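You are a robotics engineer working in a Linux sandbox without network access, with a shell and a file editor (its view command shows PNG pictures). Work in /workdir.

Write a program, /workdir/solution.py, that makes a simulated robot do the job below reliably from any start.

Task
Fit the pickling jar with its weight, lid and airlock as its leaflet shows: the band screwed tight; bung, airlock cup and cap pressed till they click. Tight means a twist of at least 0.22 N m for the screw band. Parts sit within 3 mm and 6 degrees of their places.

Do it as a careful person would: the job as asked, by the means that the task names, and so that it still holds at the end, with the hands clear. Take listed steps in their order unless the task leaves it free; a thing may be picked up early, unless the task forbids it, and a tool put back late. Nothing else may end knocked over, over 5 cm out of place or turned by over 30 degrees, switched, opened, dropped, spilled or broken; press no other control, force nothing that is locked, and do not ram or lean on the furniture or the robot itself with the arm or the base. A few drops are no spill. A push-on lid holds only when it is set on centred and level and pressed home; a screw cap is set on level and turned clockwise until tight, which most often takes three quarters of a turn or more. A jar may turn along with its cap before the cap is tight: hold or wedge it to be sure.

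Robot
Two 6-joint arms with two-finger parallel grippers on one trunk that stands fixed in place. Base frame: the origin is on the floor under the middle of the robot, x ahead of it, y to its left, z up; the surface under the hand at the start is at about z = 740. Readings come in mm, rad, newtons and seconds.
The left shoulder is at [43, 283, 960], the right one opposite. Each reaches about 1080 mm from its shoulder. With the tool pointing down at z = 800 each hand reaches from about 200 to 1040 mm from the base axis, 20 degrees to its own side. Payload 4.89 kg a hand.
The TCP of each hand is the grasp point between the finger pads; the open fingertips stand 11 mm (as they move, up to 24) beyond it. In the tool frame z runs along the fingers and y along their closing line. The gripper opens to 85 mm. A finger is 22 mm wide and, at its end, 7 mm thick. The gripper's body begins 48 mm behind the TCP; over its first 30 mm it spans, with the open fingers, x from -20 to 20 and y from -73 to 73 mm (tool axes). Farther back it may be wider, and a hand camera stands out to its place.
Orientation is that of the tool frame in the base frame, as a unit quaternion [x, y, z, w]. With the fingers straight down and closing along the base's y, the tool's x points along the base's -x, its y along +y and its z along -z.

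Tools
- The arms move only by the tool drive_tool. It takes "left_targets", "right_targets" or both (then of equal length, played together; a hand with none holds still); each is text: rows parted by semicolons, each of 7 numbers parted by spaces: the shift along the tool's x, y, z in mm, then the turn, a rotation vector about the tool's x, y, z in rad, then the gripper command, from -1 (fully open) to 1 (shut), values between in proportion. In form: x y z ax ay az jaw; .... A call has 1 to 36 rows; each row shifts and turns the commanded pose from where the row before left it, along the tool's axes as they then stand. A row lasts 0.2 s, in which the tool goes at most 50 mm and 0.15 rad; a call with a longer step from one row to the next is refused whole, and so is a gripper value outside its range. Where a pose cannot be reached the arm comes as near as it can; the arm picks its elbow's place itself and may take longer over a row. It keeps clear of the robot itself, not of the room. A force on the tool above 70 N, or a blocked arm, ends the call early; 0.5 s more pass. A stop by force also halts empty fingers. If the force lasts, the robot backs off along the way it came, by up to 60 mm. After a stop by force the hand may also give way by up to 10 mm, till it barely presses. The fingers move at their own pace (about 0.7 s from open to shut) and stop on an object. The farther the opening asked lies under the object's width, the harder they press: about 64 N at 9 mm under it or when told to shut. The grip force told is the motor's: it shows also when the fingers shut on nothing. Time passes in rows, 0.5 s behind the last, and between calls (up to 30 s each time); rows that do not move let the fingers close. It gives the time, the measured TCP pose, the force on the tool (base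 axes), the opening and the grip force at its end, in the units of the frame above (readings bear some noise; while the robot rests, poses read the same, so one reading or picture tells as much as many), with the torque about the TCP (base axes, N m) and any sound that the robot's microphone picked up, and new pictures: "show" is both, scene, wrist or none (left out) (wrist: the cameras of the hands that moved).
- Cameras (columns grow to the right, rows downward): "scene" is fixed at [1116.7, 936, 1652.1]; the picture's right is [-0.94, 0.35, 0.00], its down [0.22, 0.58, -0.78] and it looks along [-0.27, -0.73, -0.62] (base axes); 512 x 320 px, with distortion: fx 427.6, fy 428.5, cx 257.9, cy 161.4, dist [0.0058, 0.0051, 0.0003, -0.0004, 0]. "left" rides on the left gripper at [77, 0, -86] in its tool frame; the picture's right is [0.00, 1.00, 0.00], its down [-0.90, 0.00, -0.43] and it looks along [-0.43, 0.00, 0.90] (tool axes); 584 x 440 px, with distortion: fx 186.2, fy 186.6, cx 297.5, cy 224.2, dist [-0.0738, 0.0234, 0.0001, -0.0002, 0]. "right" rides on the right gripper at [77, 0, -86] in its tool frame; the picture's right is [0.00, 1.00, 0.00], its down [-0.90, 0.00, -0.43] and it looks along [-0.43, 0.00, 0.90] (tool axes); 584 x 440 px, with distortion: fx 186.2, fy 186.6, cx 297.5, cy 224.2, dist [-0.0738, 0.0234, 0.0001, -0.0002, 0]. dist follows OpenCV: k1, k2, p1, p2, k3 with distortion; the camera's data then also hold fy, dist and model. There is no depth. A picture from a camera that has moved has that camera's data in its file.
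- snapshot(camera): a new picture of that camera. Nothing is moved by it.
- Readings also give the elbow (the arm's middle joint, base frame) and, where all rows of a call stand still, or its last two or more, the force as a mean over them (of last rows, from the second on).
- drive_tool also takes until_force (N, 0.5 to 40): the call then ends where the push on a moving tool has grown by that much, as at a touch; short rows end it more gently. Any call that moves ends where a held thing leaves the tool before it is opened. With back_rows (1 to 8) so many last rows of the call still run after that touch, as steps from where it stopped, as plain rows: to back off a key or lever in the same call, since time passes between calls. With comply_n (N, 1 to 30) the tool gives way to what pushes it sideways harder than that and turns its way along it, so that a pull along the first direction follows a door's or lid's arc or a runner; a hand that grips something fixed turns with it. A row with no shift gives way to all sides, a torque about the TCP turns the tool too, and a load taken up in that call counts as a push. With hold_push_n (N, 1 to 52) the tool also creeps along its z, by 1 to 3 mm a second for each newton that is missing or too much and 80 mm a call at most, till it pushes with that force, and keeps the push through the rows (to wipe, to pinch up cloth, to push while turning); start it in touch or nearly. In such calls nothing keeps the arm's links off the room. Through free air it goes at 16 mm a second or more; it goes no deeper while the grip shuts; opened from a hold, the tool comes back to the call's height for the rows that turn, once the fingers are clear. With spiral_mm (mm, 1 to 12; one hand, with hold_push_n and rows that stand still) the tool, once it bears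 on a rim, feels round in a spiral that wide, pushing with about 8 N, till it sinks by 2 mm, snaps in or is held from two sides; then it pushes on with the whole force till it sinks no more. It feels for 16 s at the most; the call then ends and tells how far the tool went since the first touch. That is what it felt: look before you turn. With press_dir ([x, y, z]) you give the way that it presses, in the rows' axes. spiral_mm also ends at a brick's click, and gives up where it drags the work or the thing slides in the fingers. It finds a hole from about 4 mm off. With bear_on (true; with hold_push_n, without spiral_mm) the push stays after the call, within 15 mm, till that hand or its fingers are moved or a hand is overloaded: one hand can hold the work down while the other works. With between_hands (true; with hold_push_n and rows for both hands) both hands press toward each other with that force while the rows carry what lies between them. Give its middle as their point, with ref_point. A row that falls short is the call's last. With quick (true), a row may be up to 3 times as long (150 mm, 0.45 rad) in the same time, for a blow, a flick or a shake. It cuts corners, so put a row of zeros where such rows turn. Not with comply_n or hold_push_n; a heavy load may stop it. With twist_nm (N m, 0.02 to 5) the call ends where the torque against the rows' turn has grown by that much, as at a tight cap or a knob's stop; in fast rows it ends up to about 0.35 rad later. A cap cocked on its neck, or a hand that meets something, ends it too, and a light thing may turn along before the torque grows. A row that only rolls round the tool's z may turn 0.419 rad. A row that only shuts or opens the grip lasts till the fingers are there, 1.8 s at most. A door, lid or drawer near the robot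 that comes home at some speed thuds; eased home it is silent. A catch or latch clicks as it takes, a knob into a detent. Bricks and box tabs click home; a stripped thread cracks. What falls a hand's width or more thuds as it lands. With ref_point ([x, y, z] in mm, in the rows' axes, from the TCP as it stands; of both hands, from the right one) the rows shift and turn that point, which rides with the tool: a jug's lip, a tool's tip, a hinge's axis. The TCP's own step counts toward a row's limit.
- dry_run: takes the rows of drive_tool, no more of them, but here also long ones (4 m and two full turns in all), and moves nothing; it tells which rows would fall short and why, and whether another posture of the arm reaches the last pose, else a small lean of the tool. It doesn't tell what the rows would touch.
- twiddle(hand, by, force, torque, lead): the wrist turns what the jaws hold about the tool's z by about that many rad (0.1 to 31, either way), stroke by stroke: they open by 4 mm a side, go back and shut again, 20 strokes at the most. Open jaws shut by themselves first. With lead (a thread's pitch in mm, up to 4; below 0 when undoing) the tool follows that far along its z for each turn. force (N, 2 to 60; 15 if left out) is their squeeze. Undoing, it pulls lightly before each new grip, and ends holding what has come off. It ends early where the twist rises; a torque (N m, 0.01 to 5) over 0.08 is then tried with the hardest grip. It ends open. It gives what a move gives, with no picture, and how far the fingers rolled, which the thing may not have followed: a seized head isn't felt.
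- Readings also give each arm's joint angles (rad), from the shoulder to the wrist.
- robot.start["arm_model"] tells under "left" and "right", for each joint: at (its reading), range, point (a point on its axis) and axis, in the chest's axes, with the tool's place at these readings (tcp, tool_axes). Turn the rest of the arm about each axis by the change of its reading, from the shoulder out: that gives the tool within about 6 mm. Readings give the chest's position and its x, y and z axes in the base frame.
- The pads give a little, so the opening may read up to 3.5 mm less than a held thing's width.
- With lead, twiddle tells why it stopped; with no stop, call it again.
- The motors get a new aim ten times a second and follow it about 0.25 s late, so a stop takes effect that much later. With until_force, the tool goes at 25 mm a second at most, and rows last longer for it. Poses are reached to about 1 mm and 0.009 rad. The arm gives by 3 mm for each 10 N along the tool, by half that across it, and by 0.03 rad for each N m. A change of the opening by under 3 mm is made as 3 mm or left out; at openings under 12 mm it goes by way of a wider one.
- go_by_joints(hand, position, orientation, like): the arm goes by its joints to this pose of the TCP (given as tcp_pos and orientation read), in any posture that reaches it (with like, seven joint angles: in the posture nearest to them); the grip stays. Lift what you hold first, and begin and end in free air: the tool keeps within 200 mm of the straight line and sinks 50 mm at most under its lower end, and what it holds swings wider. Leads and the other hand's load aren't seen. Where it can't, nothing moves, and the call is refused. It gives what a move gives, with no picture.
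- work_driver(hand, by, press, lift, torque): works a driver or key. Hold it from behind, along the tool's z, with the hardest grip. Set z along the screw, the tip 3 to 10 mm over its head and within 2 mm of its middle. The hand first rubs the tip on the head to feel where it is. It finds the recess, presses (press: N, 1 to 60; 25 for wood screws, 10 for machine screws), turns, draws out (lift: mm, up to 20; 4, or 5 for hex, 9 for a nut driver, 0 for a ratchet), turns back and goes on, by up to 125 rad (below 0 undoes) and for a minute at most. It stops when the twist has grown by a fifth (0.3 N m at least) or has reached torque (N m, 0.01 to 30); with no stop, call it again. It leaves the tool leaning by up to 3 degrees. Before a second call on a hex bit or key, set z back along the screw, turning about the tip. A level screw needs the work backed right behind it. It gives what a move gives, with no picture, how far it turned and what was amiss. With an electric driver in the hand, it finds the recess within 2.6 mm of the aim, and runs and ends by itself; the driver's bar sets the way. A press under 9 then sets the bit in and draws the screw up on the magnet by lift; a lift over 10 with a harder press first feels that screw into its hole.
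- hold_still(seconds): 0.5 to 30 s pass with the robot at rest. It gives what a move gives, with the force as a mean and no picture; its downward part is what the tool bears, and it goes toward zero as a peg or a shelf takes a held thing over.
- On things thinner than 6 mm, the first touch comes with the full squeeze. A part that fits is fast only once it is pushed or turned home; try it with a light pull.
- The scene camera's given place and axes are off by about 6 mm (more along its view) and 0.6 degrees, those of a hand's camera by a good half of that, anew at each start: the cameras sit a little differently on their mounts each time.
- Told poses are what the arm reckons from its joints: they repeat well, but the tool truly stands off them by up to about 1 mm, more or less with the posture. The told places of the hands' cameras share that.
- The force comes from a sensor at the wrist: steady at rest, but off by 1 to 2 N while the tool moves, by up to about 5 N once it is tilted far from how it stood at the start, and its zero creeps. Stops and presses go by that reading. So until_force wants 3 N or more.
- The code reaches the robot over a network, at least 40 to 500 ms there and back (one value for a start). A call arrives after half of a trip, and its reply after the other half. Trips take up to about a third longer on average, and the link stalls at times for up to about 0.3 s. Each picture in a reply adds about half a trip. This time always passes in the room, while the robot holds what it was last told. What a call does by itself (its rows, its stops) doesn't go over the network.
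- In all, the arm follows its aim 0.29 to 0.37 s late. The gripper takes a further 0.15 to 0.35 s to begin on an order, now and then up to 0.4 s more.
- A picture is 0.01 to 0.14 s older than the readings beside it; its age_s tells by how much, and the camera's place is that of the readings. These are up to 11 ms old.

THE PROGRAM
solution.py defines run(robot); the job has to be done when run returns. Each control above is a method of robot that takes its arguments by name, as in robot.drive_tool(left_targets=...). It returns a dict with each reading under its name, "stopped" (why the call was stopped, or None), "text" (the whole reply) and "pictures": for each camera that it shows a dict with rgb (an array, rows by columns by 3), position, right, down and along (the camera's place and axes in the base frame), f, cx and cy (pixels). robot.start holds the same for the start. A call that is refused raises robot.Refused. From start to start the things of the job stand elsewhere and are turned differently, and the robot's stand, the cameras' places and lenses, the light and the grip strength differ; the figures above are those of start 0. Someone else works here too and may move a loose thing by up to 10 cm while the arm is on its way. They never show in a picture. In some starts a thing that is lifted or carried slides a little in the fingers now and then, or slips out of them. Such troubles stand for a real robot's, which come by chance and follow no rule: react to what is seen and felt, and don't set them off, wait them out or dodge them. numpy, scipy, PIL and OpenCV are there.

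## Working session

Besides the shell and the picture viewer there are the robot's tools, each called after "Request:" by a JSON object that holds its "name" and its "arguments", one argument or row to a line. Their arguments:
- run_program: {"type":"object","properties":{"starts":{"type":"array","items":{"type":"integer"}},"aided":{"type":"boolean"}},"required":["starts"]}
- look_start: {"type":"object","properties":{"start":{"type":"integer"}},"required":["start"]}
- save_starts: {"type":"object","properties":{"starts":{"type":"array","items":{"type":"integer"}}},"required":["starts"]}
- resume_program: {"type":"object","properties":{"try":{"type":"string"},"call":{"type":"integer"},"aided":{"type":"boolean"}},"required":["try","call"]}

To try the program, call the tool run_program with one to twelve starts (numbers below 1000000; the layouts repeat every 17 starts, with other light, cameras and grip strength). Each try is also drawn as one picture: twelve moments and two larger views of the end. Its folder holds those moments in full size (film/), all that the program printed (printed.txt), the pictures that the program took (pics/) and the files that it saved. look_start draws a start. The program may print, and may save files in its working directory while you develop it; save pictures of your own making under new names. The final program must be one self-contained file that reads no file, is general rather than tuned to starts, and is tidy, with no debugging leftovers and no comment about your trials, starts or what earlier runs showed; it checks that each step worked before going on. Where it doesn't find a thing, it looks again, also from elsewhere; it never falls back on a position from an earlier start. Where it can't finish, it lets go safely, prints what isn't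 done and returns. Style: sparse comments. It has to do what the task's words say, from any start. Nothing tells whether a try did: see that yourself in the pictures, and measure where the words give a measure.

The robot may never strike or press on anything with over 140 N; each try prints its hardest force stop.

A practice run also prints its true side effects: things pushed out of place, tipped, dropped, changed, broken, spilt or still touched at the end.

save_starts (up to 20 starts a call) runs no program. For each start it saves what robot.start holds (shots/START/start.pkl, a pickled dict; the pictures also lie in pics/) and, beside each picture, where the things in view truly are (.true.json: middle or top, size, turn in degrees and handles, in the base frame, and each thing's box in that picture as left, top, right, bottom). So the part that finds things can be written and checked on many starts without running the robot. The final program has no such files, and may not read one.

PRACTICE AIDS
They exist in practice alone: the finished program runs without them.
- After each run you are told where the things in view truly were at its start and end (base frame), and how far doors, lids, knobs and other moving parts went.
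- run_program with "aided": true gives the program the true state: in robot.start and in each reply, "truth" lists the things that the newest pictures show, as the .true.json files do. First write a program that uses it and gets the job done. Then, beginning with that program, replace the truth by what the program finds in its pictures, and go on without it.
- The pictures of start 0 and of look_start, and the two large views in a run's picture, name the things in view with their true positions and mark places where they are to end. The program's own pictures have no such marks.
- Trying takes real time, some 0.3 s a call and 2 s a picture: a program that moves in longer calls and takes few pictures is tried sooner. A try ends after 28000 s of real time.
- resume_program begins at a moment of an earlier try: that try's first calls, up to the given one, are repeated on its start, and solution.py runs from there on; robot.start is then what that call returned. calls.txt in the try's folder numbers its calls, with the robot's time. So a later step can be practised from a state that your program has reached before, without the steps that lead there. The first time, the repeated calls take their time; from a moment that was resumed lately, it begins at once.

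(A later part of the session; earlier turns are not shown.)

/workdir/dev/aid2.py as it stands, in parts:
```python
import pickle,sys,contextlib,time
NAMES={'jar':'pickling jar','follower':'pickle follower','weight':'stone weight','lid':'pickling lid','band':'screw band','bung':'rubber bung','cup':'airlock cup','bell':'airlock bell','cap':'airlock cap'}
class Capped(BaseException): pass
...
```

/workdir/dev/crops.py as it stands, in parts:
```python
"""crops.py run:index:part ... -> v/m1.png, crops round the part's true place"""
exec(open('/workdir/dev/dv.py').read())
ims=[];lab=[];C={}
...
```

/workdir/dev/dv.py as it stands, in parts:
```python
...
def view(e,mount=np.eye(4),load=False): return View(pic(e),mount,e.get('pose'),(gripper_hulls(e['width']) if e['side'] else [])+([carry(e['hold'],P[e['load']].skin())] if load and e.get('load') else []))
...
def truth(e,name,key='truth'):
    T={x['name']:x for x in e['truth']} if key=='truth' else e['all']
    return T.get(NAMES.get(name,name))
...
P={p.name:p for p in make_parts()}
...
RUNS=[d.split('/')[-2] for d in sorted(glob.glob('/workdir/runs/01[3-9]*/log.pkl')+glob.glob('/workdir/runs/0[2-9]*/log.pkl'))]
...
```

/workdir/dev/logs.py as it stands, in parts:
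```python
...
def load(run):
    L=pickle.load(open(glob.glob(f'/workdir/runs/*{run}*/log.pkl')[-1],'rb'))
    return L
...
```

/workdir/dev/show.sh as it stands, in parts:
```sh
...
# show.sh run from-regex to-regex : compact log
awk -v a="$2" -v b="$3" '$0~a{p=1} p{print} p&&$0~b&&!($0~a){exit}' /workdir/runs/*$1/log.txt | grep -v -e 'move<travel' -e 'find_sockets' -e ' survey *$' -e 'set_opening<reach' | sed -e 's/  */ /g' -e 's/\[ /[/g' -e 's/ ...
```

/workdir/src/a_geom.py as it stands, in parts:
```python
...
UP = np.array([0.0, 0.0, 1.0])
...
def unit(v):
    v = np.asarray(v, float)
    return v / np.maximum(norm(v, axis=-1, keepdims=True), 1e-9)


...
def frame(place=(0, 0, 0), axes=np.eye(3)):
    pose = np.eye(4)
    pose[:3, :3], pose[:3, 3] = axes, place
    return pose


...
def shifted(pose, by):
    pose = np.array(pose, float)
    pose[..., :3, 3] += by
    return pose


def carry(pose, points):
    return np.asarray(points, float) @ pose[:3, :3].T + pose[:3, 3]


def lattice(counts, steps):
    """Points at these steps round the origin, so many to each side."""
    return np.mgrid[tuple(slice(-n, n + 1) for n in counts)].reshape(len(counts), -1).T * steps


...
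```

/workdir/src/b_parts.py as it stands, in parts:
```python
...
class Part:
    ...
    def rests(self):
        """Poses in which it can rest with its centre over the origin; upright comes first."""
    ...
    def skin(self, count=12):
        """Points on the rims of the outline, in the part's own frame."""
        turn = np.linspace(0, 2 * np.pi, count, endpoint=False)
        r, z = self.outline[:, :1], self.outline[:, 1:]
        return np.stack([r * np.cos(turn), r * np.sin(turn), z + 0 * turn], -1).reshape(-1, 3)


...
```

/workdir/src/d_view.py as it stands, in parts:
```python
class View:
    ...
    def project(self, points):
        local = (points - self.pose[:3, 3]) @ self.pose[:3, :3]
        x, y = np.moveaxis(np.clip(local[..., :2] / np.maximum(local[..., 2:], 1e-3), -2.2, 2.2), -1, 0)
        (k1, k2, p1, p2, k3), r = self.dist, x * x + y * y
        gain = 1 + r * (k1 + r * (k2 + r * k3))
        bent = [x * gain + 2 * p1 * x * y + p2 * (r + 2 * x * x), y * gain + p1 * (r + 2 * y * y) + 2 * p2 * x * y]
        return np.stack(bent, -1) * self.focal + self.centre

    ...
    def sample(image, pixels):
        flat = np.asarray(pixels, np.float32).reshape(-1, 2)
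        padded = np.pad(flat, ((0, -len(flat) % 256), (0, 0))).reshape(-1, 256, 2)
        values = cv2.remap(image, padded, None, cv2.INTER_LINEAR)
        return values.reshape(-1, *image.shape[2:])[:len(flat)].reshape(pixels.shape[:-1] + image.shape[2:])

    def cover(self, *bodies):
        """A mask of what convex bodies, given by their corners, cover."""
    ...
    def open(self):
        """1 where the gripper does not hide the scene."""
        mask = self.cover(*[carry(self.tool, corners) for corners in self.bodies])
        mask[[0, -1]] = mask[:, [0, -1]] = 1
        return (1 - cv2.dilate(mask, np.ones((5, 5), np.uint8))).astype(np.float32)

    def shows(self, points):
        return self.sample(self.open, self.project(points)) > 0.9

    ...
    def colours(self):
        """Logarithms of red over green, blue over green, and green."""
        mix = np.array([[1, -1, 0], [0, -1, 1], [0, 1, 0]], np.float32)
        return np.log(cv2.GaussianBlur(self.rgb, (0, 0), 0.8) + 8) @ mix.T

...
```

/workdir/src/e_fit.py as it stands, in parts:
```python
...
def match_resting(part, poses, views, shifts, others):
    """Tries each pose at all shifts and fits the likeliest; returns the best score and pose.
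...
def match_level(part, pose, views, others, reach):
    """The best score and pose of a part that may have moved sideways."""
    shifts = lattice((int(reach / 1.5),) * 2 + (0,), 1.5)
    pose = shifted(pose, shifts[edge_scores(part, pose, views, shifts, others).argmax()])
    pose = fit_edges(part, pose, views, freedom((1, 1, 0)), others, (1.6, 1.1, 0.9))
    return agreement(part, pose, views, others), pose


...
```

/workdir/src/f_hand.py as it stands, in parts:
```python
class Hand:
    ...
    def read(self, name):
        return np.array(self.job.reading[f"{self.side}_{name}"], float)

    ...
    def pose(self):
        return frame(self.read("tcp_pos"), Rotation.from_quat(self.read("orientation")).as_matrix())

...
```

View /workdir/v/m1.png

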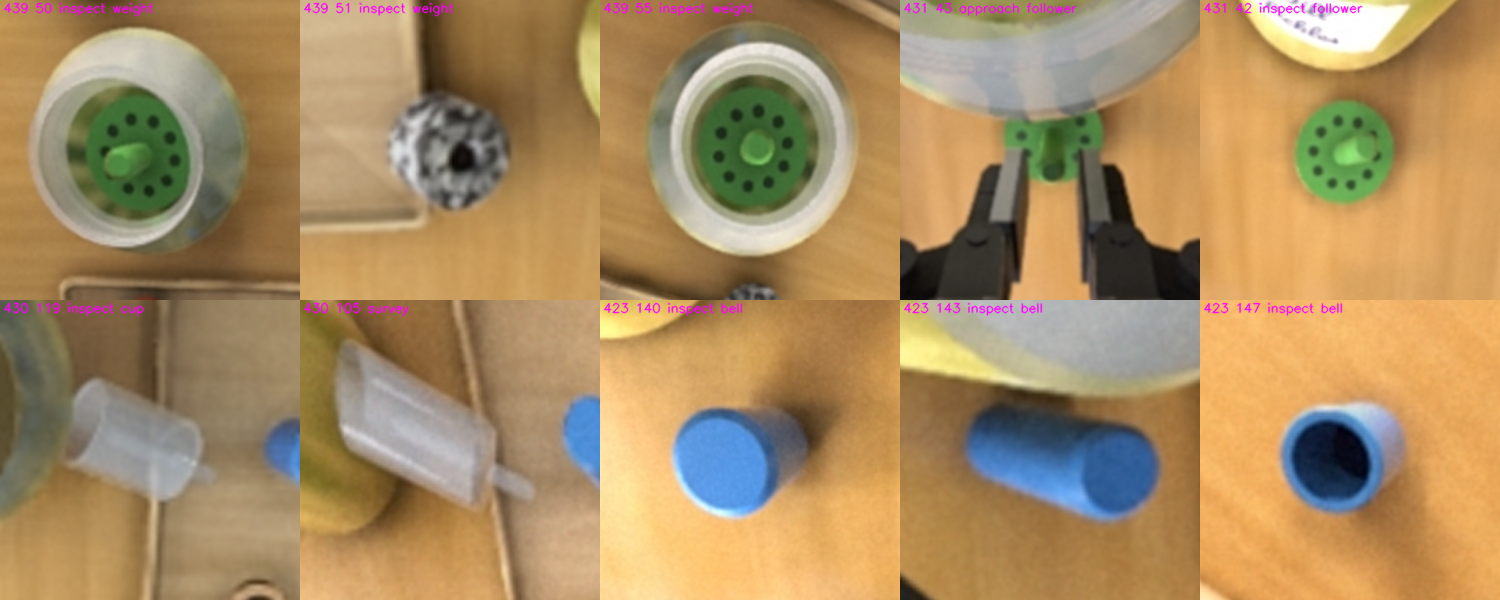

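```bash
cd /workdir; for x in 425:cap:'FITTED bell' 426:cap:'FITTED bell' 436:bell:'FITTED cup'; do IFS=: read r p from <<< "$x"; echo == $r; awk "/$from/{p=1} p" runs/020_start$r/log.txt | grep -e DROP -e Trying -e FITTED -e "^ *M m" -e "stock $p" -e "^P.*over $p" -e "^   held" -e 'stand_up' | sed 's/  */ /g' | cut -c1-110 | awk '/ over /{n++; if(n>2)next} /^ held/{if(n>2)next} /Trying|measure/{n=0} /stand_up/{if(s++)next} {print}' | head -26; done; grep -e DROP -e Trying -e "stock \(cup\|jar\)" runs/020_start432/log.txt | sed 's/  */ /g'
```

```text
== 425
FITTED bell 912.7
 M measure cap 0.90 [990.4 228.6 745.4] tilt 0 ERR [-0.6 -0.4 -0.6] 0
 M measure cup 0.65 [832.2 -31.7 916.2] tilt 0 ERR [-0.8 0.3 0.2] 0
P149 c535 938.9 l over cap ([833.0, -32.0, 968.0], 0, [961.0, 974.0]) 
 held 0.00 0.91 [832.6 -32.1 967.7] tilt 0 ERR [-0.4 -0.1 -0.3] 0
P150 c542 946.1 l over cap ([832.0, -31.0, 968.0], 0, [961.0, 975.0]) 
 held 0.00 0.91 [831.9 -30.6 967.8] tilt 0 ERR [-0.1 0.4 -0.2] 0
Trying again: the cap does not go in.
 M measure cap 0.85 [989.6 227.9 746. ] tilt 0 ERR [-0.4 -0.1 0. ] 0
 M measure cup 0.65 [832.3 -31.6 916.2] tilt 0 ERR [-0.7 0.4 0.2] 0
P173 c650 1066.3 l over cap ([832.0, -32.0, 968.0], 0, [961.0, 974.0]) 
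 held 0.00 0.90 [831.8 -31.8 967.7] tilt 0 ERR [-0.2 0.2 -0.3] 0
 M measure cap 0.86 [832.2 -32.3 947.7] tilt 0 ERR [-0.8 -0.3 -1.3] 0
 M measure cap 0.85 [832.1 -31.5 947.8] tilt 0 ERR [-0.9 0.5 -1.2] 0
 M measure cap 0.85 [832.3 -31.3 947.3] tilt 0 ERR [-0.7 0.7 -0.7] 0
FITTED cap 1120.4
== 426
FITTED bell 556.9
 M measure cap 0.85 [869.4 173.2 745.6] tilt 0 ERR [ 0.4 0.2 -0.4] 0
 M measure cup 0.78 [682.6 -62.7 916.2] tilt 0 ERR [ 0.6 -0.7 0.2] 0
DROP cap [ 684.3 -110.8 974.5]
Trying again: the cap left the fingers.
 stock cap [ 642.9 -125.2 746.5] tilt 174 ERR [-0.1 1.8 0.5] -6
 M measure cap 0.77 [ 643.3 -126.6 746.8] tilt 179 ERR [0.3 0.4 0.8] -1
 M measure cap 0.78 [ 643.8 -127.1 746.5] tilt 177 ERR [ 0.8 -0.1 0.5] -3
 c471 698.1 l grasp<pick<stand_up [ 642.3 -132.6 778.5] F [0.6 1.3 0.3] T0.02 w50.7/0 q1.93 
P128 c483 717.9 l over cap ([691.0, -19.0, 1050.0], 86, [1024.0, 1076.0]) 
 held 0.00 0.82 [ 691.2 -19.5 1050.4] tilt 86 ERR [ 0.2 -0.5 0.4] -0
 M measure cap 0.79 [ 730.3 -269.5 751.6] tilt 0 ERR [-0.7 0.5 -0.4] 0
Trying again: the cap left the fingers.
 stock cap [ 743.8 -251.6 752.4] tilt 180 ERR [-0.2 -0.6 0.4] 180
 M measure cap 0.75 [ 744.3 -250.9 752.2] tilt 0 ERR [0.3 0.1 0.2] 0
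 M measure cap 0.77 [ 744.2 -250.9 752.4] tilt 0 ERR [0.2 0.1 0.4] 0
 M measure cup 0.77 [682.1 -62. 916.2] tilt 0 ERR [ 0.1 -0. 0.2] 0
P157 c574 870.6 r over cap ([682.0, -61.0, 968.0], 0, [961.0, 975.0]) 
 held 0.00 0.85 [681.7 -61.6 968. ] tilt 0 ERR [-0.3 -0.6 0. ] 0
P158 c580 876.0 r over cap ([682.0, -61.0, 968.0], 0, [961.0, 974.0]) 
 held 0.00 0.86 [681.4 -61.9 967.6] tilt 0 ERR [-0.6 -0.9 -0.4] 0
Trying again: the cap does not go in.
 stock cap [ 744.4 -250.8 752.4] tilt 180 ERR [0.4 0.2 0.4] 180
 M measure cap 0.89 [ 744.5 -250.7 752.1] tilt 0 ERR [0.5 0.3 0.1] 0
 M measure cap 0.72 [ 744.4 -250.7 752.6] tilt 0 ERR [0.4 0.3 0.6] 0
 M measure cup 0.79 [681.8 -61.8 916.2] tilt 0 ERR [-0.2 0.2 0.2] 0
== 436
FITTED cup 1173.9
 M measure bell 0.94 [658.4 278.7 758. ] tilt 0 ERR [-0.6 0.7 -2. ] 0
DROP bell [690.2 238.6 836.4]
Trying again: the bell left the fingers.
 stock bell [635.8 243.5 760.2] tilt 180 ERR [0.8 0.5 0.2] 0
 M measure bell 0.89 [636. 243.5 761. ] tilt 0 ERR [1. 0.5 1. ] -180
 M measure bell 0.91 [636. 243.4 760.7] tilt 0 ERR [1. 0.4 0.7] -180
 M measure cup 0.59 [740.9 -24.2 916.2] tilt 0 ERR [-0.1 -0.2 0.2] 0
P187 c630 1346.3 l over bell ([740.0, -24.0, 982.0], 180, [961.0, 1003.0]) 
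 held 0.00 1.02 [740.9 -23.9 981.7] tilt 0 ERR [ 0.9 0.1 -0.3] -180
P188 c634 1354.2 l over bell ([739.0, -23.0, 982.0], 180, [961.0, 1002.0]) 
 held 0.00 1.03 [739.8 -24.1 980.9] tilt 0 ERR [ 0.8 -1.1 -1.1] -180
Trying again: the bell does not go in.
 M measure bell 0.91 [635.6 243.2 760.3] tilt 180 ERR [0.6 0.2 0.3] -0
 M measure bell 0.79 [635.3 243.4 760.4] tilt 180 ERR [0.3 0.4 0.4] -0
 M measure bell 0.79 [635.3 243.3 760.1] tilt 180 ERR [0.3 0.3 0.1] -0
 c750 1562.0 l grasp<pick<stand_up [634.9 243.8 808.3] F [0.6 0.6 1.4] T0.04 w35.2/0 q0.21 
P213 c760 1588.1 l over bell ([696.0, -26.0, 1050.0], 91, [1033.0, 1067.0]) 
 held 0.00 0.86 [ 696.4 -25.7 1049.6] tilt 91 ERR [ 0.4 0.3 -0.4] 0
 M measure bell 0.93 [ 758.9 -219.7 765.1] tilt 0 ERR [-1.1 0.3 -0.9] 0
 M measure cup 0.69 [739.5 -24.5 916.2] tilt 0 ERR [-1.5 -0.5 0.2] 0
P220 c794 1661.8 r over bell ([740.0, -24.0, 982.0], 0, [961.0, 1003.0]) 
 held 0.00 0.97 [739.9 -23.7 981.7] tilt 0 ERR [-0.1 0.3 -0.3] 0
 M measure bell 0.88 [738.3 -24.6 923.3] tilt 0 ERR [-0.7 0.4 -1.7] 0
FITTED bell 1680.5
 M measure cap 0.81 [947.6 215.2 745.3] tilt 0 ERR [ 0.6 0.2 -0.7] 0
DROPS {np.str_('lid'): 0, np.str_('cup'): 2}
 stock jar [823.9 7.9 807.5] tilt 0 ERR [-0.1 -0.1 0.5] 0
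 stock cup [860.5 186. 779.2] tilt 0 ERR [-0.5 1. 0.2] 0
DROP lid [ 773.8 -132.8 828. ]
Trying again: the lid left the fingers.
 stock jar [824. 6.4 807.5] tilt 0 ERR [-0. -1.6 0.5] 0
 stock cup [861.3 185.4 779.2] tilt 0 ERR [0.3 0.4 0.2] 0
DROP cup [801. -21.6 956.2]
Trying again: the cup left the fingers.
 stock jar [824.9 7. 807.5] tilt 0 ERR [-0.1 0. 0.5] 0
 stock cup [704. 38.6 757. ] tilt 90 ERR [-1. 0.6 0. ] -0
Trying again: the cup left the fingers.
 stock jar [825. 6.5 807.5] tilt 0 ERR [ 0. -0.5 0.5] 0
 stock cup [787.9 62.3 757. ] tilt 90 ERR [-0.1 0.3 0. ] -0
Trying again: the fingers met something at the cup.
 stock jar None
 stock cup [788.5 61.9 757. ] tilt 90 ERR [ 0.5 -0.1 0. ] -0
Trying again: the jar is not in sight.
 stock jar [825.1 7.1 807.5] tilt 0 ERR [0.1 0.1 0.5] 0
 stock cup [787.9 62. 757. ] tilt 90 ERR [-0.1 0. 0. ] -0
```

```bash
cd /workdir; for r in 425 426; do awk "/FITTED bell/{p=1} p" runs/020_start$r/log.txt | grep -e 'shift<set_on' -e Trying -e 'close_on' -e ' held cap' -e 'inspect cap' | sed 's/  */ /g; s/stopped in row \([0-9]*\).*/r\1/; s/ q-*[0-9.]* / /' | cut -c1-90 | awk '/shift<set_on/{printf "%s %s %s F%s %s; ",$5,$6,$7,$11,$NF; next} {print}'; done;  awk "/FITTED bell/{p=1} p" runs/020_start426/log.txt | grep -B12 -m2 'left the fingers' | tail -13 | sed 's/  */ /g' | cut -c1-130
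```

```text
P143 c517 917.4 l inspect cap ([991.0, 229.0, 746.0], 0, [740.0, 753.0]) 
P144 c519 918.9 l inspect cap ([991.0, 229.0, 746.0], 0, [740.0, 753.0]) 
 c526 930.0 l set_opening<close_on<grasp [988.3 231.5 766.7] F [1.4 0.3 0.2] T-0.05 w39.2/
P146 c527 930.0 l held cap ([991.0, 229.0, 747.0], 0, [740.0, 753.0]) 
[830.9 -27.9 974.7] F0.5 r6; [830.8 -27.8 974.5] F0.6 r7; [831.2 -28.7 975.1] F-0.1 r6; [831.4 -27.9 974.7] F0.1] r6; [830.3 -28.7 975.3] F1.6] r7; [832. -28.9 975.1] F0.4] r6; [830.6 -27.3 975.8] F1.2] r6; [830.6 -29.6 975.4] F1.2] r6; [832.5 -27.9 975.1] F1.9] r7; [829.6 -27.6 976. F1.3 r6; [832.1 -30.1 975.7] F-0.3 r7; [831.6 -27.2 975.3] F-0.4 r7; [829.1 -29.3 975.9] F2.2] r6; [833.3 -29.3 975.7] F-0.6 r6; [829.8 -26.2 976. F0.2 r7; [831.2 -30.4 975.7] F0.5] r7; [833. -26.6 975.8] F-1. r7; [828.2 -28.1 976. F0. r6; [828.2 -28.5 997.3] F-0.1 w39.2/59; Trying again: the cap does not go in.
P167 c630 1043.3 l inspect cap ([990.0, 228.0, 746.0], 0, [740.0, 753.0]) 
P168 c632 1044.8 l inspect cap ([990.0, 228.0, 746.0], 0, [740.0, 753.0]) 
 c641 1057.3 l set_opening<close_on<grasp [987.6 230. 767.1] F [0.6 0.4 0. ] T-0.02 w39.2/
P170 c642 1057.3 l held cap ([990.0, 227.0, 747.0], 0, [740.0, 753.0]) 
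[831.5 -28.6 969.4] F-0.1 r11; P174 c657 1075.8 l inspect cap ([833.0, -32.0, 949.0], 0, [942.0, 956.0]) 
P175 c659 1077.4 l inspect cap ([833.0, -32.0, 949.0], 0, [942.0, 956.0]) 
P176 c663 1090.2 r inspect cap ([833.0, -32.0, 949.0], 0, [942.0, 956.0]) 
P177 c665 1094.2 r inspect cap ([833.0, -32.0, 949.0], 0, [942.0, 956.0]) 
P178 c680 1117.5 r inspect cap ([833.0, -32.0, 948.0], 0, [941.0, 954.0]) 
P179 c682 1120.4 r inspect cap ([833.0, -32.0, 948.0], 0, [941.0, 954.0]) 
P100 c402 568.2 l inspect cap ([869.0, 173.0, 746.0], 0, [740.0, 753.0]) 
P101 c404 569.9 l inspect cap ([869.0, 173.0, 746.0], 0, [740.0, 753.0]) 
 c413 584.3 l set_opening<close_on<grasp [869.5 173.8 767.2] F [ 0.9 -1. 0.4] T0.00 w39.5/
P103 c414 584.3 l held cap ([869.0, 173.0, 747.0], 0, [740.0, 753.0]) 
Trying again: the cap left the fingers.
P122 c461 673.4 r inspect cap ([643.0, -127.0, 746.0], 180, [740.0, 753.0]) 
P123 c463 678.0 r inspect cap ([643.0, -127.0, 746.0], 180, [740.0, 753.0]) 
P124 c467 690.9 l inspect cap ([643.0, -127.0, 746.0], 180, [740.0, 753.0]) 
P125 c469 693.0 l inspect cap ([643.0, -127.0, 746.0], 180, [740.0, 753.0]) 
 c477 704.2 l set_opening<close_on<grasp [ 641.9 -133. 767.2] F [ 0. 0.9 -0.4] T-0.01 w39.
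P127 c478 704.2 l held cap ([644.0, -127.0, 747.0], 180, [740.0, 753.0]) 
 c486 724.3 r set_opening<close_on<pass_over [ 698. -37.4 1056.2] F [-1.5 -1.7 1.7] T0.12 
P129 c498 749.9 r inspect cap ([731.0, -270.0, 752.0], 0, [746.0, 759.0]) 
P130 c500 751.3 r inspect cap ([731.0, -270.0, 752.0], 0, [746.0, 759.0]) 
 c508 763.2 r set_opening<close_on<grasp [ 730.6 -269.7 772.6] F [-0.3 0.5 0.3] T0.04 w40.
P132 c509 763.2 r held cap ([730.0, -270.0, 752.0], 0, [746.0, 759.0]) 
Trying again: the cap left the fingers.
P149 c550 842.5 r inspect cap ([744.0, -251.0, 752.0], 0, [746.0, 759.0]) 
P150 c552 843.9 r inspect cap ([744.0, -251.0, 752.0], 0, [746.0, 759.0]) 
P151 c555 849.0 r inspect cap ([744.0, -251.0, 752.0], 0, [746.0, 759.0]) 
P152 c557 850.4 r inspect cap ([744.0, -251.0, 752.0], 0, [746.0, 759.0]) 
 c565 862.1 r set_opening<close_on<grasp [ 744.1 -251.2 772.9] F [0.2 0.9 0.9] T0.03 w39.5
P154 c566 862.1 r held cap ([744.0, -251.0, 752.0], 0, [746.0, 759.0]) 
[682.2 -62.4 974.7] F0.4] r5; [681.5 -61.6 974.8] F-0.2 r6; [681.8 -63.4 975. F0.4 r7; [682.5 -60.8 975.8] F1.2] r5; [681. -62.4 974.5] F0.1] r7; [683.2 -62.7 975.8] F1.2] r5; [681.5 -60.8 975.7] F1.7] r6; [681.5 -63.3 975.3] F0.9] r6; [684.1 -61.6 975.8] F2. r6; [679.6 -61. 976. F0.8 r6; [682.4 -63.1 974.9] F1.1] r5; [682.3 -59.9 975.7] F0.6] r6; [680.4 -62.9 975.8] F1.2] r6; [684.4 -62.9 975.8] F1.1] r5; [680.5 -60.1 976. F0.1 r6; [681.7 -63.8 975.2] F1. r7; [684.4 -60.3 975.9] F1.1] r6; [679.5 -61.9 975.7] F2. r6; [678.9 -61.5 997.6] F-0.3] w39.5/41; Trying again: the cap does not go in.
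P191 c713 1044.6 r inspect cap ([744.0, -251.0, 752.0], 0, [746.0, 759.0]) 
P192 c715 1046.0 r inspect cap ([744.0, -251.0, 752.0], 0, [746.0, 759.0]) 
P193 c718 1050.3 r inspect cap ([744.0, -251.0, 752.0], 0, [746.0, 759.0]) 
P194 c720 1051.7 r inspect cap ([744.0, -251.0, 752.0], 0, [746.0, 759.0]) 
 c727 1062.4 r set_opening<close_on<grasp [ 744.4 -250.4 772.7] F [0.2 0.5 0.9] T0.01 w39.
P196 c728 1062.4 r held cap ([745.0, -250.0, 753.0], 0, [746.0, 759.0]) 
[681.5 -62.1 974.8] F0.6 r7; [681.6 -61.4 975.2] F0.8] r6; [682.3 -62.6 969. F0.6 r10; P202 c758 1093.9 r inspect cap ([683.0, -63.0, 949.0], 0, [942.0, 955.0]) 
P203 c760 1095.3 r inspect cap ([683.0, -63.0, 949.0], 0, [942.0, 955.0]) 
P204 c763 1098.9 r inspect cap ([683.0, -63.0, 949.0], 0, [942.0, 955.0]) 
P205 c765 1100.3 r inspect cap ([683.0, -63.0, 949.0], 0, [942.0, 955.0]) 
P206 c778 1117.1 r inspect cap ([682.0, -62.0, 948.0], 0, [941.0, 954.0]) 
P207 c780 1118.6 r inspect cap ([682.0, -62.0, 948.0], 0, [941.0, 954.0]) 
 c502 757.0 r grasp<pick<fetch [ 730.8 -269.6 785.3] F [-0.1 0.4 0.5] T0.02 w51.7/0 q-0.84 
P131 c503 757.0 r approach cap ([731.0, -270.0, 752.0], 0, [746.0, 759.0]) 
 M confirm cap 0.85 [ 730.4 -269.6 752.4] tilt 0 ERR [-0.6 0.4 0.4] 0
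 c504 759.2 r grasp<pick<fetch [ 729.7 -269.1 773.3] F [0.1 0.3 1.4] T0.01 w51.7/0 q-0.85 
 c505 760.0 r move<settle<grasp [ 730.8 -269.7 772.6] F [-0.2 0.3 1. ] T0.03 w51.7/0 q-0.84 
 c506 760.9 r move<settle<grasp [ 730. -269.2 772.3] F [0.3 0. 1. ] T0.03 w51.7/0 q-0.85 
 c507 761.7 r move<settle<grasp [ 730.6 -269.7 772.6] F [0. 0.5 0.2] T0.04 w51.7/0 q-0.84 
 c508 763.2 r set_opening<close_on<grasp [ 730.6 -269.7 772.6] F [-0.3 0.5 0.3] T0.04 w40.1/41 q-0.84 
P132 c509 763.2 r held cap ([730.0, -270.0, 752.0], 0, [746.0, 759.0]) 
 M confirm cap 0.83 [ 730.2 -269.4 752.4] tilt 0 ERR [0.2 0.6 0.4] 0
 c510 764.9 r move<pick<fetch [ 730.1 -269.8 817.6] F [-0.5 0.4 -0.1] T0.00 w40.1/28 q-0.84 
 c511 766.6 r move<travel<_drop_travel [ 732.7 -269.1 915.2] F [-0.5 0.5 -0.5] T0.02 w30.4/0 q-0.84 stopped in row 4 (right hand):
Trying again: the cap left the fingers.
```

```bash
cd /workdir; export OMP_NUM_THREADS=1 OPENBLAS_NUM_THREADS=1; cat > dev/t_injar.py <<'E'
exec(open('/workdir/dev/dv.py').read())
R={}
for run in RUNS:
    if run[:3]<'016': continue
    L=load(run); done=set()
    for i,e in enumerate(L[:-1]):
        if e['tag'] in('inspect jar','inspect weight','inspect follower') and e['tag']==L[i+1]['tag'] and L[i-1]['tag']!=e['tag']:
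            T=e['all']; j=T['pickling jar']['centre']
            if np.linalg.norm((e['pose'][:3,3]-j)[:2])>110 or e['pose'][2,3]<880: continue
            inside=lambda n: NAMES[n] in T and T[NAMES[n]]['centre'][2]>840 and np.linalg.norm(np.subtract(T[NAMES[n]]['centre'],j)[:2])<6
            state='W' if inside('weight') else 'F' if inside('follower') else 'E'
            if inside('lid') or (state,e['tag']) in done: continue
            done.add((state,e['tag'])); V=[view(x,x['mount']) for x in L[i:i+2]]; jar=P['jar']; jar.pose=frame((*j[:2],740))
            for n in ('follower','weight'):
                if (n,state) in (('follower','W'),('weight','E')): continue
                p=P[n]; s,pose=match_level(p,frame((*j[:2],p.seat)),V,[jar],6)
                mouth=jar.top+18*np.array([(np.cos(a),np.sin(a),0) for a in np.arange(12)*np.pi/6])
                px=np.vstack([v.colours[v.cover(mouth)*v.cover(carry(pose,p.skin()))*v.open>0] for v in V])
                m=np.percentile(norm((px-p.colour)*[1.5,1,0],axis=1),50) if len(px) else -1
                R.setdefault((n,state),[]).append((s,m,len(px)))
for k,v in R.items():
    v=np.array(v); print(k,len(v),'score',np.percentile(v[:,0],[0,5,50,95,100]),'mis',np.percentile(v[:,1],[0,5,50,95,100]),'px',v[:,2].min())
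E
cat > dev/t_bell.py <<'E'
exec(open('/workdir/dev/dv.py').read())
R={}; p=P['bell']; ring=np.array([(np.cos(a),np.sin(a),0) for a in np.arange(12)*np.pi/6])
def dark(pose,V):
    out=[]
    for z,s in ((0,-1),(p.height,1)):
        o=[]
        for v in V:
            c=carry(pose,UP*z)
            if s*pose[:3,2]@unit(v.pose[:3,3]-c)>0.25 and v.shows(c[None])[0]:
                g=lambda r: np.median(v.sample(v.colours[...,2].copy(),v.project(carry(pose,ring*r+UP*z))))
                whole=np.percentile(v.colours[...,2][v.cover(carry(pose,p.skin()))>0],70)
                o.append((g(5)-g(11.2),g(5)-whole))
        out.append(np.mean(o,0) if o else None)
    return out
for run in RUNS:
    if run[:3]<'017': continue
    L=load(run); n=0
    for i,e in enumerate(L[:-1]):
        if e['tag']=='inspect bell' and e['tag']==L[i+1]['tag'] and L[i-1]['tag']!=e['tag']:
            t=truth(e,'bell')
            if not t or t['centre'][2]>800 or e['poses']['bell'] is None or norm(carry(e['poses']['bell'],UP*20)-t['centre'])>12: continue
            V=[view(x,x['mount']) for x in L[i:i+2]]; spot=np.array([*t['centre'][:2],746 if t['centre'][2]-(12 if 45<t['tilt']<135 else 20)>743 else 740])
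            s,q=match_resting(p,shifted(p.rests if 45<t['tilt']<135 else p.rests[:1],spot),V,lattice((3,3,1),2),())
            d=dark(q,V); R.setdefault(int(round(t['tilt']/90)*90),[]).append('%s %s'%(run[-3:],' '.join('%.2f/%.2f'%tuple(x) for x in d if x is not None)))
for k,v in R.items(): print(k,' | '.join(v))
E
python3 dev/t_injar.py > /tmp/a.txt 2>&1 & python3 dev/t_bell.py > /tmp/b.txt 2>&1; wait; cat /tmp/a.txt /tmp/b.txt
```

```text
('follower', 'E') 32 score [-0.38 -0.34 -0.01  0.11  0.14] mis [0.51 0.52 0.59 0.67 0.69] px 672.0
('follower', 'F') 40 score [0.48 0.5  0.67 0.86 0.89] mis [0.04 0.07 0.09 0.12 0.15] px 1321.0
('weight', 'F') 40 score [-0.15 -0.06  0.16  0.36  0.38] mis [0.87 0.9  0.96 1.01 1.02] px 1997.0
('weight', 'W') 70 score [0.41 0.46 0.55 0.6  0.66] mis [0.03 0.04 0.08 0.13 0.15] px 2268.0
0 306 0.05/-0.01 | 316 -0.01/-0.03 | 316 -0.02/-0.05 | 408 0.05/0.00 | 409 0.00/-0.02 | 410 -0.01/-0.04 | 411 0.05/-0.01 | 412 0.03/-0.04 | 413 0.03/-0.01 | 416 0.03/-0.07 | 417 0.04/-0.02 | 418 0.04/-0.01 | 421 0.04/-0.02 | 424 0.05/-0.01 | 423 0.00/-0.01 | 423 0.05/-0.02 | 425 0.03/0.00 | 426 0.02/-0.02 | 427 0.00/-0.04 | 428 0.05/-0.03 | 429 -0.06/-0.09 | 432 0.02/-0.00 | 436 0.03/-0.01 | 436 0.02/-0.02 | 437 0.01/-0.05
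180 423 -1.52/-1.50 | 423 -1.60/-1.57 | 436 -1.47/-1.38 | 436 -1.38/-1.31
90 425  | 429 -0.87/-1.23 | 429 -0.18/-0.36
```

```bash
cd /workdir; ls; wc -l src/*.py; cat src/a_geom.py src/b_parts.py
```

```text
dev
pics
runs
shots
solution.py
src
start0
v
   90 src/a_geom.py
  133 src/b_parts.py
   85 src/c_kin.py
  134 src/d_view.py
  137 src/e_fit.py
  241 src/e_table.py
  176 src/f_hand.py
  460 src/g_job.py
 1456 total
"""Fits the pickling jar: follower, weight, lid, band, bung, airlock cup, bell and cap.

Lengths are in mm and angles in rad; places are in the base frame unless a name says otherwise.
"""
from contextlib import suppress
from dataclasses import dataclass
from functools import cache, cached_property
from itertools import combinations, pairwise

import cv2
import numpy as np
from numpy.linalg import inv, norm
from scipy import ndimage, optimize
from scipy.spatial import ConvexHull, cKDTree
from scipy.spatial.distance import cdist
from scipy.spatial.transform import Rotation

TABLE = 740.0
TRAY_FLOOR, TRAY_RIM = TABLE + 6, TABLE + 12
UP = np.array([0.0, 0.0, 1.0])
DOWN = np.diag([-1.0, 1.0, -1.0])
FULL_OPENING = 85.2
CAMERA = np.array([[0, -0.903, -0.43, 77], [1, 0, 0, 0], [0, -0.43, 0.903, -86], [0, 0, 0, 1]])


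class Trouble(Exception):
    """A step did not work."""


class Lost(Trouble):
    """A part is not where it was thought to be."""


class Cramped(Trouble):
    """No hand can get at a part."""


def unit(v):
    v = np.asarray(v, float)
    return v / np.maximum(norm(v, axis=-1, keepdims=True), 1e-9)


def rotation(vector):
    return Rotation.from_rotvec(vector).as_matrix()


def rotation_vector(matrix):
    return Rotation.from_matrix(matrix).as_rotvec()


def angle_between(a, b):
    return float(np.arccos(np.clip(unit(a) @ unit(b), -1, 1)))


def frame(place=(0, 0, 0), axes=np.eye(3)):
    pose = np.eye(4)
    pose[:3, :3], pose[:3, 3] = axes, place
    return pose


def turned(angle, place=(0, 0, 0)):
    """A frame turned about z."""
    return frame(place, rotation(angle * UP))


def shifted(pose, by):
    pose = np.array(pose, float)
    pose[..., :3, 3] += by
    return pose


def carry(pose, points):
    return np.asarray(points, float) @ pose[:3, :3].T + pose[:3, 3]


def lattice(counts, steps):
    """Points at these steps round the origin, so many to each side."""
    return np.mgrid[tuple(slice(-n, n + 1) for n in counts)].reshape(len(counts), -1).T * steps


def tool_axes(yaw, lean=0.0):
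    """Fingers down; a positive lean lowers the camera's side."""
    return rotation([0, 0, yaw]) @ rotation([0, -lean, 0]) @ DOWN


def fingertip(opening):
    """How far the fingertips stand beyond the TCP."""
    return np.sqrt(57.3 ** 2 - (36.8 - (FULL_OPENING - opening) / 2) ** 2) - 32.9


@dataclass
class Grip:
    """Fingers this far apart, whose tips reach inset past the point of a part's axis at height."""

    width: float
    height: float
    inset: float
    slack: float = 11  # how much wider they open

    @property
    def opening(self):
        return self.width + self.slack

    def hold(self, degrees):
        """The part's pose in the tool frame when the fingers lean so far from its axis."""
        lean = np.radians(degrees)
        pad = [np.clip(9 * np.sin(lean), -6, 6) * (abs(degrees) < 50), 0, fingertip(self.width) - self.inset]
        axes = tool_axes(0, lean)
        return inv(frame(UP * self.height - axes @ pad, axes))


@dataclass(eq=False)
class Part:
    """A round thing, whose pose has its origin at the foot and its z along the axis."""

    name: str
    colour: tuple  # as in View.colours, the brightness relative to the wood's
    outline: list  # half a section, anticlockwise, as (radius, height)
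    seat: float = TABLE  # height of the foot when fitted
    entry: float = TABLE  # height of the foot where it first meets the part below
    entered: float = TABLE  # a foot lower than this has found its way in
    grip: Grip = None
    foot_grip: Grip = None  # for turning it over
    clear: bool = False
    least: float = 0.42  # the agreement with close views at which it counts as seen
    pose: np.ndarray = None
    lifted: bool = False  # it may since have fallen, any way up

    BORDER = 30

    def __post_init__(self):
        self.outline = np.array(self.outline, float)
        self.radius, self.height = self.outline.max(0)
        self.rims = [(r, z) for r, z in self.outline if r > 0]
        self.flanks = [(a, b) for a, b in pairwise(self.outline) if b[1] > a[1]]
        size = np.array([self.height + 2 * self.BORDER, self.radius + self.BORDER])
        solid = np.zeros((4 * size).astype(int) + 1, np.uint8)
        cv2.fillPoly(solid, [np.round(4 * (self.outline + [0, self.BORDER])).astype(np.int32)], 1)
        self.field = (ndimage.distance_transform_edt(1 - solid) - ndimage.distance_transform_edt(solid)) / 4

    @cached_property
    def centre(self):
        """The height of the centre of mass."""
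        heights, radii = np.nonzero(self.field < 0)
        return np.average(heights, weights=radii) / 4 - self.BORDER

    @cached_property
    def rests(self):
        """Poses in which it can rest with its centre over the origin; upright comes first."""
        corners = np.vstack([self.outline, self.outline * [-1, 1]]) - [0, self.centre]
        poses = [frame()]
        for (a, b), (out, up, depth) in zip(corners[(hull := ConvexHull(corners)).simplices], hull.equations):
            alike = up < -0.99 or (up > 0.99 and abs(self.centre - self.height / 2) < 0.5)
            if self.grip and out > -0.01 and not alike and a @ (b - a) < 0 < b @ (b - a):
                lying = frame(-depth * UP, rotation([0, np.arctan2(out, -up), 0])) @ frame(-self.centre * UP)
                poses += [turned(k * np.pi / 12) @ lying for k in range(24 if out > 0.01 else 1)]
        return poses

    @cached_property
    def leanings(self):
        """Poses in which it may lean on something with its centre over the origin."""
        tilts = [rotation([0, tilt, 0]) for tilt in (0.3, 0.6, 2.55, 2.85)]
        poses = [frame((-axes[0, 2] * self.centre, 0, -(self.skin() @ axes[2]).min()), axes) for axes in tilts]
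        return [turned(k * np.pi / 4) @ pose for pose in poses for k in range(8)]

    @property
    def top(self):
        return carry(self.pose, [0, 0, self.height])

    @property
    def middle(self):
        return carry(self.pose, [0, 0, self.height / 2])

    @property
    def tilt(self):
        return angle_between(self.pose[:3, 2], UP)

    def distance(self, points):
        """Signed distance to the surface from points in the part's own frame."""
        r, z = np.hypot(points[..., 0], points[..., 1]), points[..., 2]
        near_r, near_z = np.minimum(r, self.radius + self.BORDER), np.clip(z, -self.BORDER, self.height + self.BORDER)
        near = self.field[(4 * (near_z + self.BORDER)).astype(int), (4 * near_r).astype(int)]
        return near + np.hypot(r - near_r, z - near_z)

    def skin(self, count=12):
        """Points on the rims of the outline, in the part's own frame."""
        turn = np.linspace(0, 2 * np.pi, count, endpoint=False)
        r, z = self.outline[:, :1], self.outline[:, 1:]
        return np.stack([r * np.cos(turn), r * np.sin(turn), z + 0 * turn], -1).reshape(-1, 3)


def make_sockets():
    """The rings on the airlock's tray."""
    return [Part("wide socket", None, [(7.7, 0), (12.3, 0), (12.3, 11), (7.7, 11)]),
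            Part("tall socket", None, [(4.3, 0), (9.3, 0), (9.3, 17), (4.3, 17)])]


def make_parts():
    """The jar, then its parts in the leaflet's order."""
    return [
        Part("jar", (0.01, -0.45, 0.06),
             [(0, 0), (45, 0), (45, 88), (26.5, 112), (26.5, 135), (23.5, 135), (23.5, 112), (42, 88), (0, 88)],
             clear=True),
        Part("follower", (-0.42, -0.65, -0.1), [(0, 0), (22, 0), (22, 3), (5, 3), (5, 40.5), (0, 40.5)],
             832, 875, 837, Grip(10, 35.5, 5.5, 6), Grip(44, 1.5, 7)),
        Part("weight", (0.05, -0.02, -0.25), [(7.3, 0), (21, 0), (21, 26), (7.3, 26)],
             836, 875, 866, Grip(42, 21.5, 4.5), Grip(42, 2, 7)),
        Part("lid", (0.02, -0.03, 0.2),
             [(7.8, 6), (18.3, 6), (18.3, 0), (22, 0), (22, 6), (26.5, 6), (26.5, 8.3),
              (13.3, 8.3), (13.3, 21), (7.8, 21)],
             869, 875, 872, Grip(26.6, 16.5, 4.5), Grip(53, 7, 5), least=0.57),
        Part("band", (0.17, -0.45, -0.45), [(27, 0), (29.2, 0), (29.2, 16), (19.8, 16), (19.8, 14), (27, 14)],
             864, 878, 872, Grip(58.5, 10.5, 5.5), Grip(58.5, 5.5, 5.5)),
        Part("bung", (0.72, -0.32, -0.7), [(4.2, 0), (7.5, 0), (8.5, 11), (12.3, 11), (12.2, 20.7), (4.2, 20.7)],
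             880, 890, 889, Grip(24.6, 16.5, 4.5), Grip(16.5, -1, 7)),
        Part("cup", (0.04, -0.05, 0.14),
             [(0, 0), (3.7, 0), (3.7, 18.3), (17, 18.3), (17, 66.4), (15.5, 66.4), (15.5, 20), (0, 20)],
             883, 901, 893, Grip(34, 48, 8), Grip(7.4, 4, 5), clear=True),
        Part("bell", (-0.48, 0.38, -0.3), [(10.5, 0), (12, 0), (12, 40.4), (0, 40.4), (0, 39), (10.5, 39)],
             904, 949, 925, Grip(24, 36.5, 4.5), Grip(24, 6, 6)),
        Part("cap", (0.17, -1.1, 0.1), [(17.5, 0), (20, 0), (20, 12.8), (0, 12.8), (0, 11), (17.5, 11)],
             941, 949, 945, Grip(40, 8.5, 4.5), Grip(40, 4, 4.5)),
    ]
```

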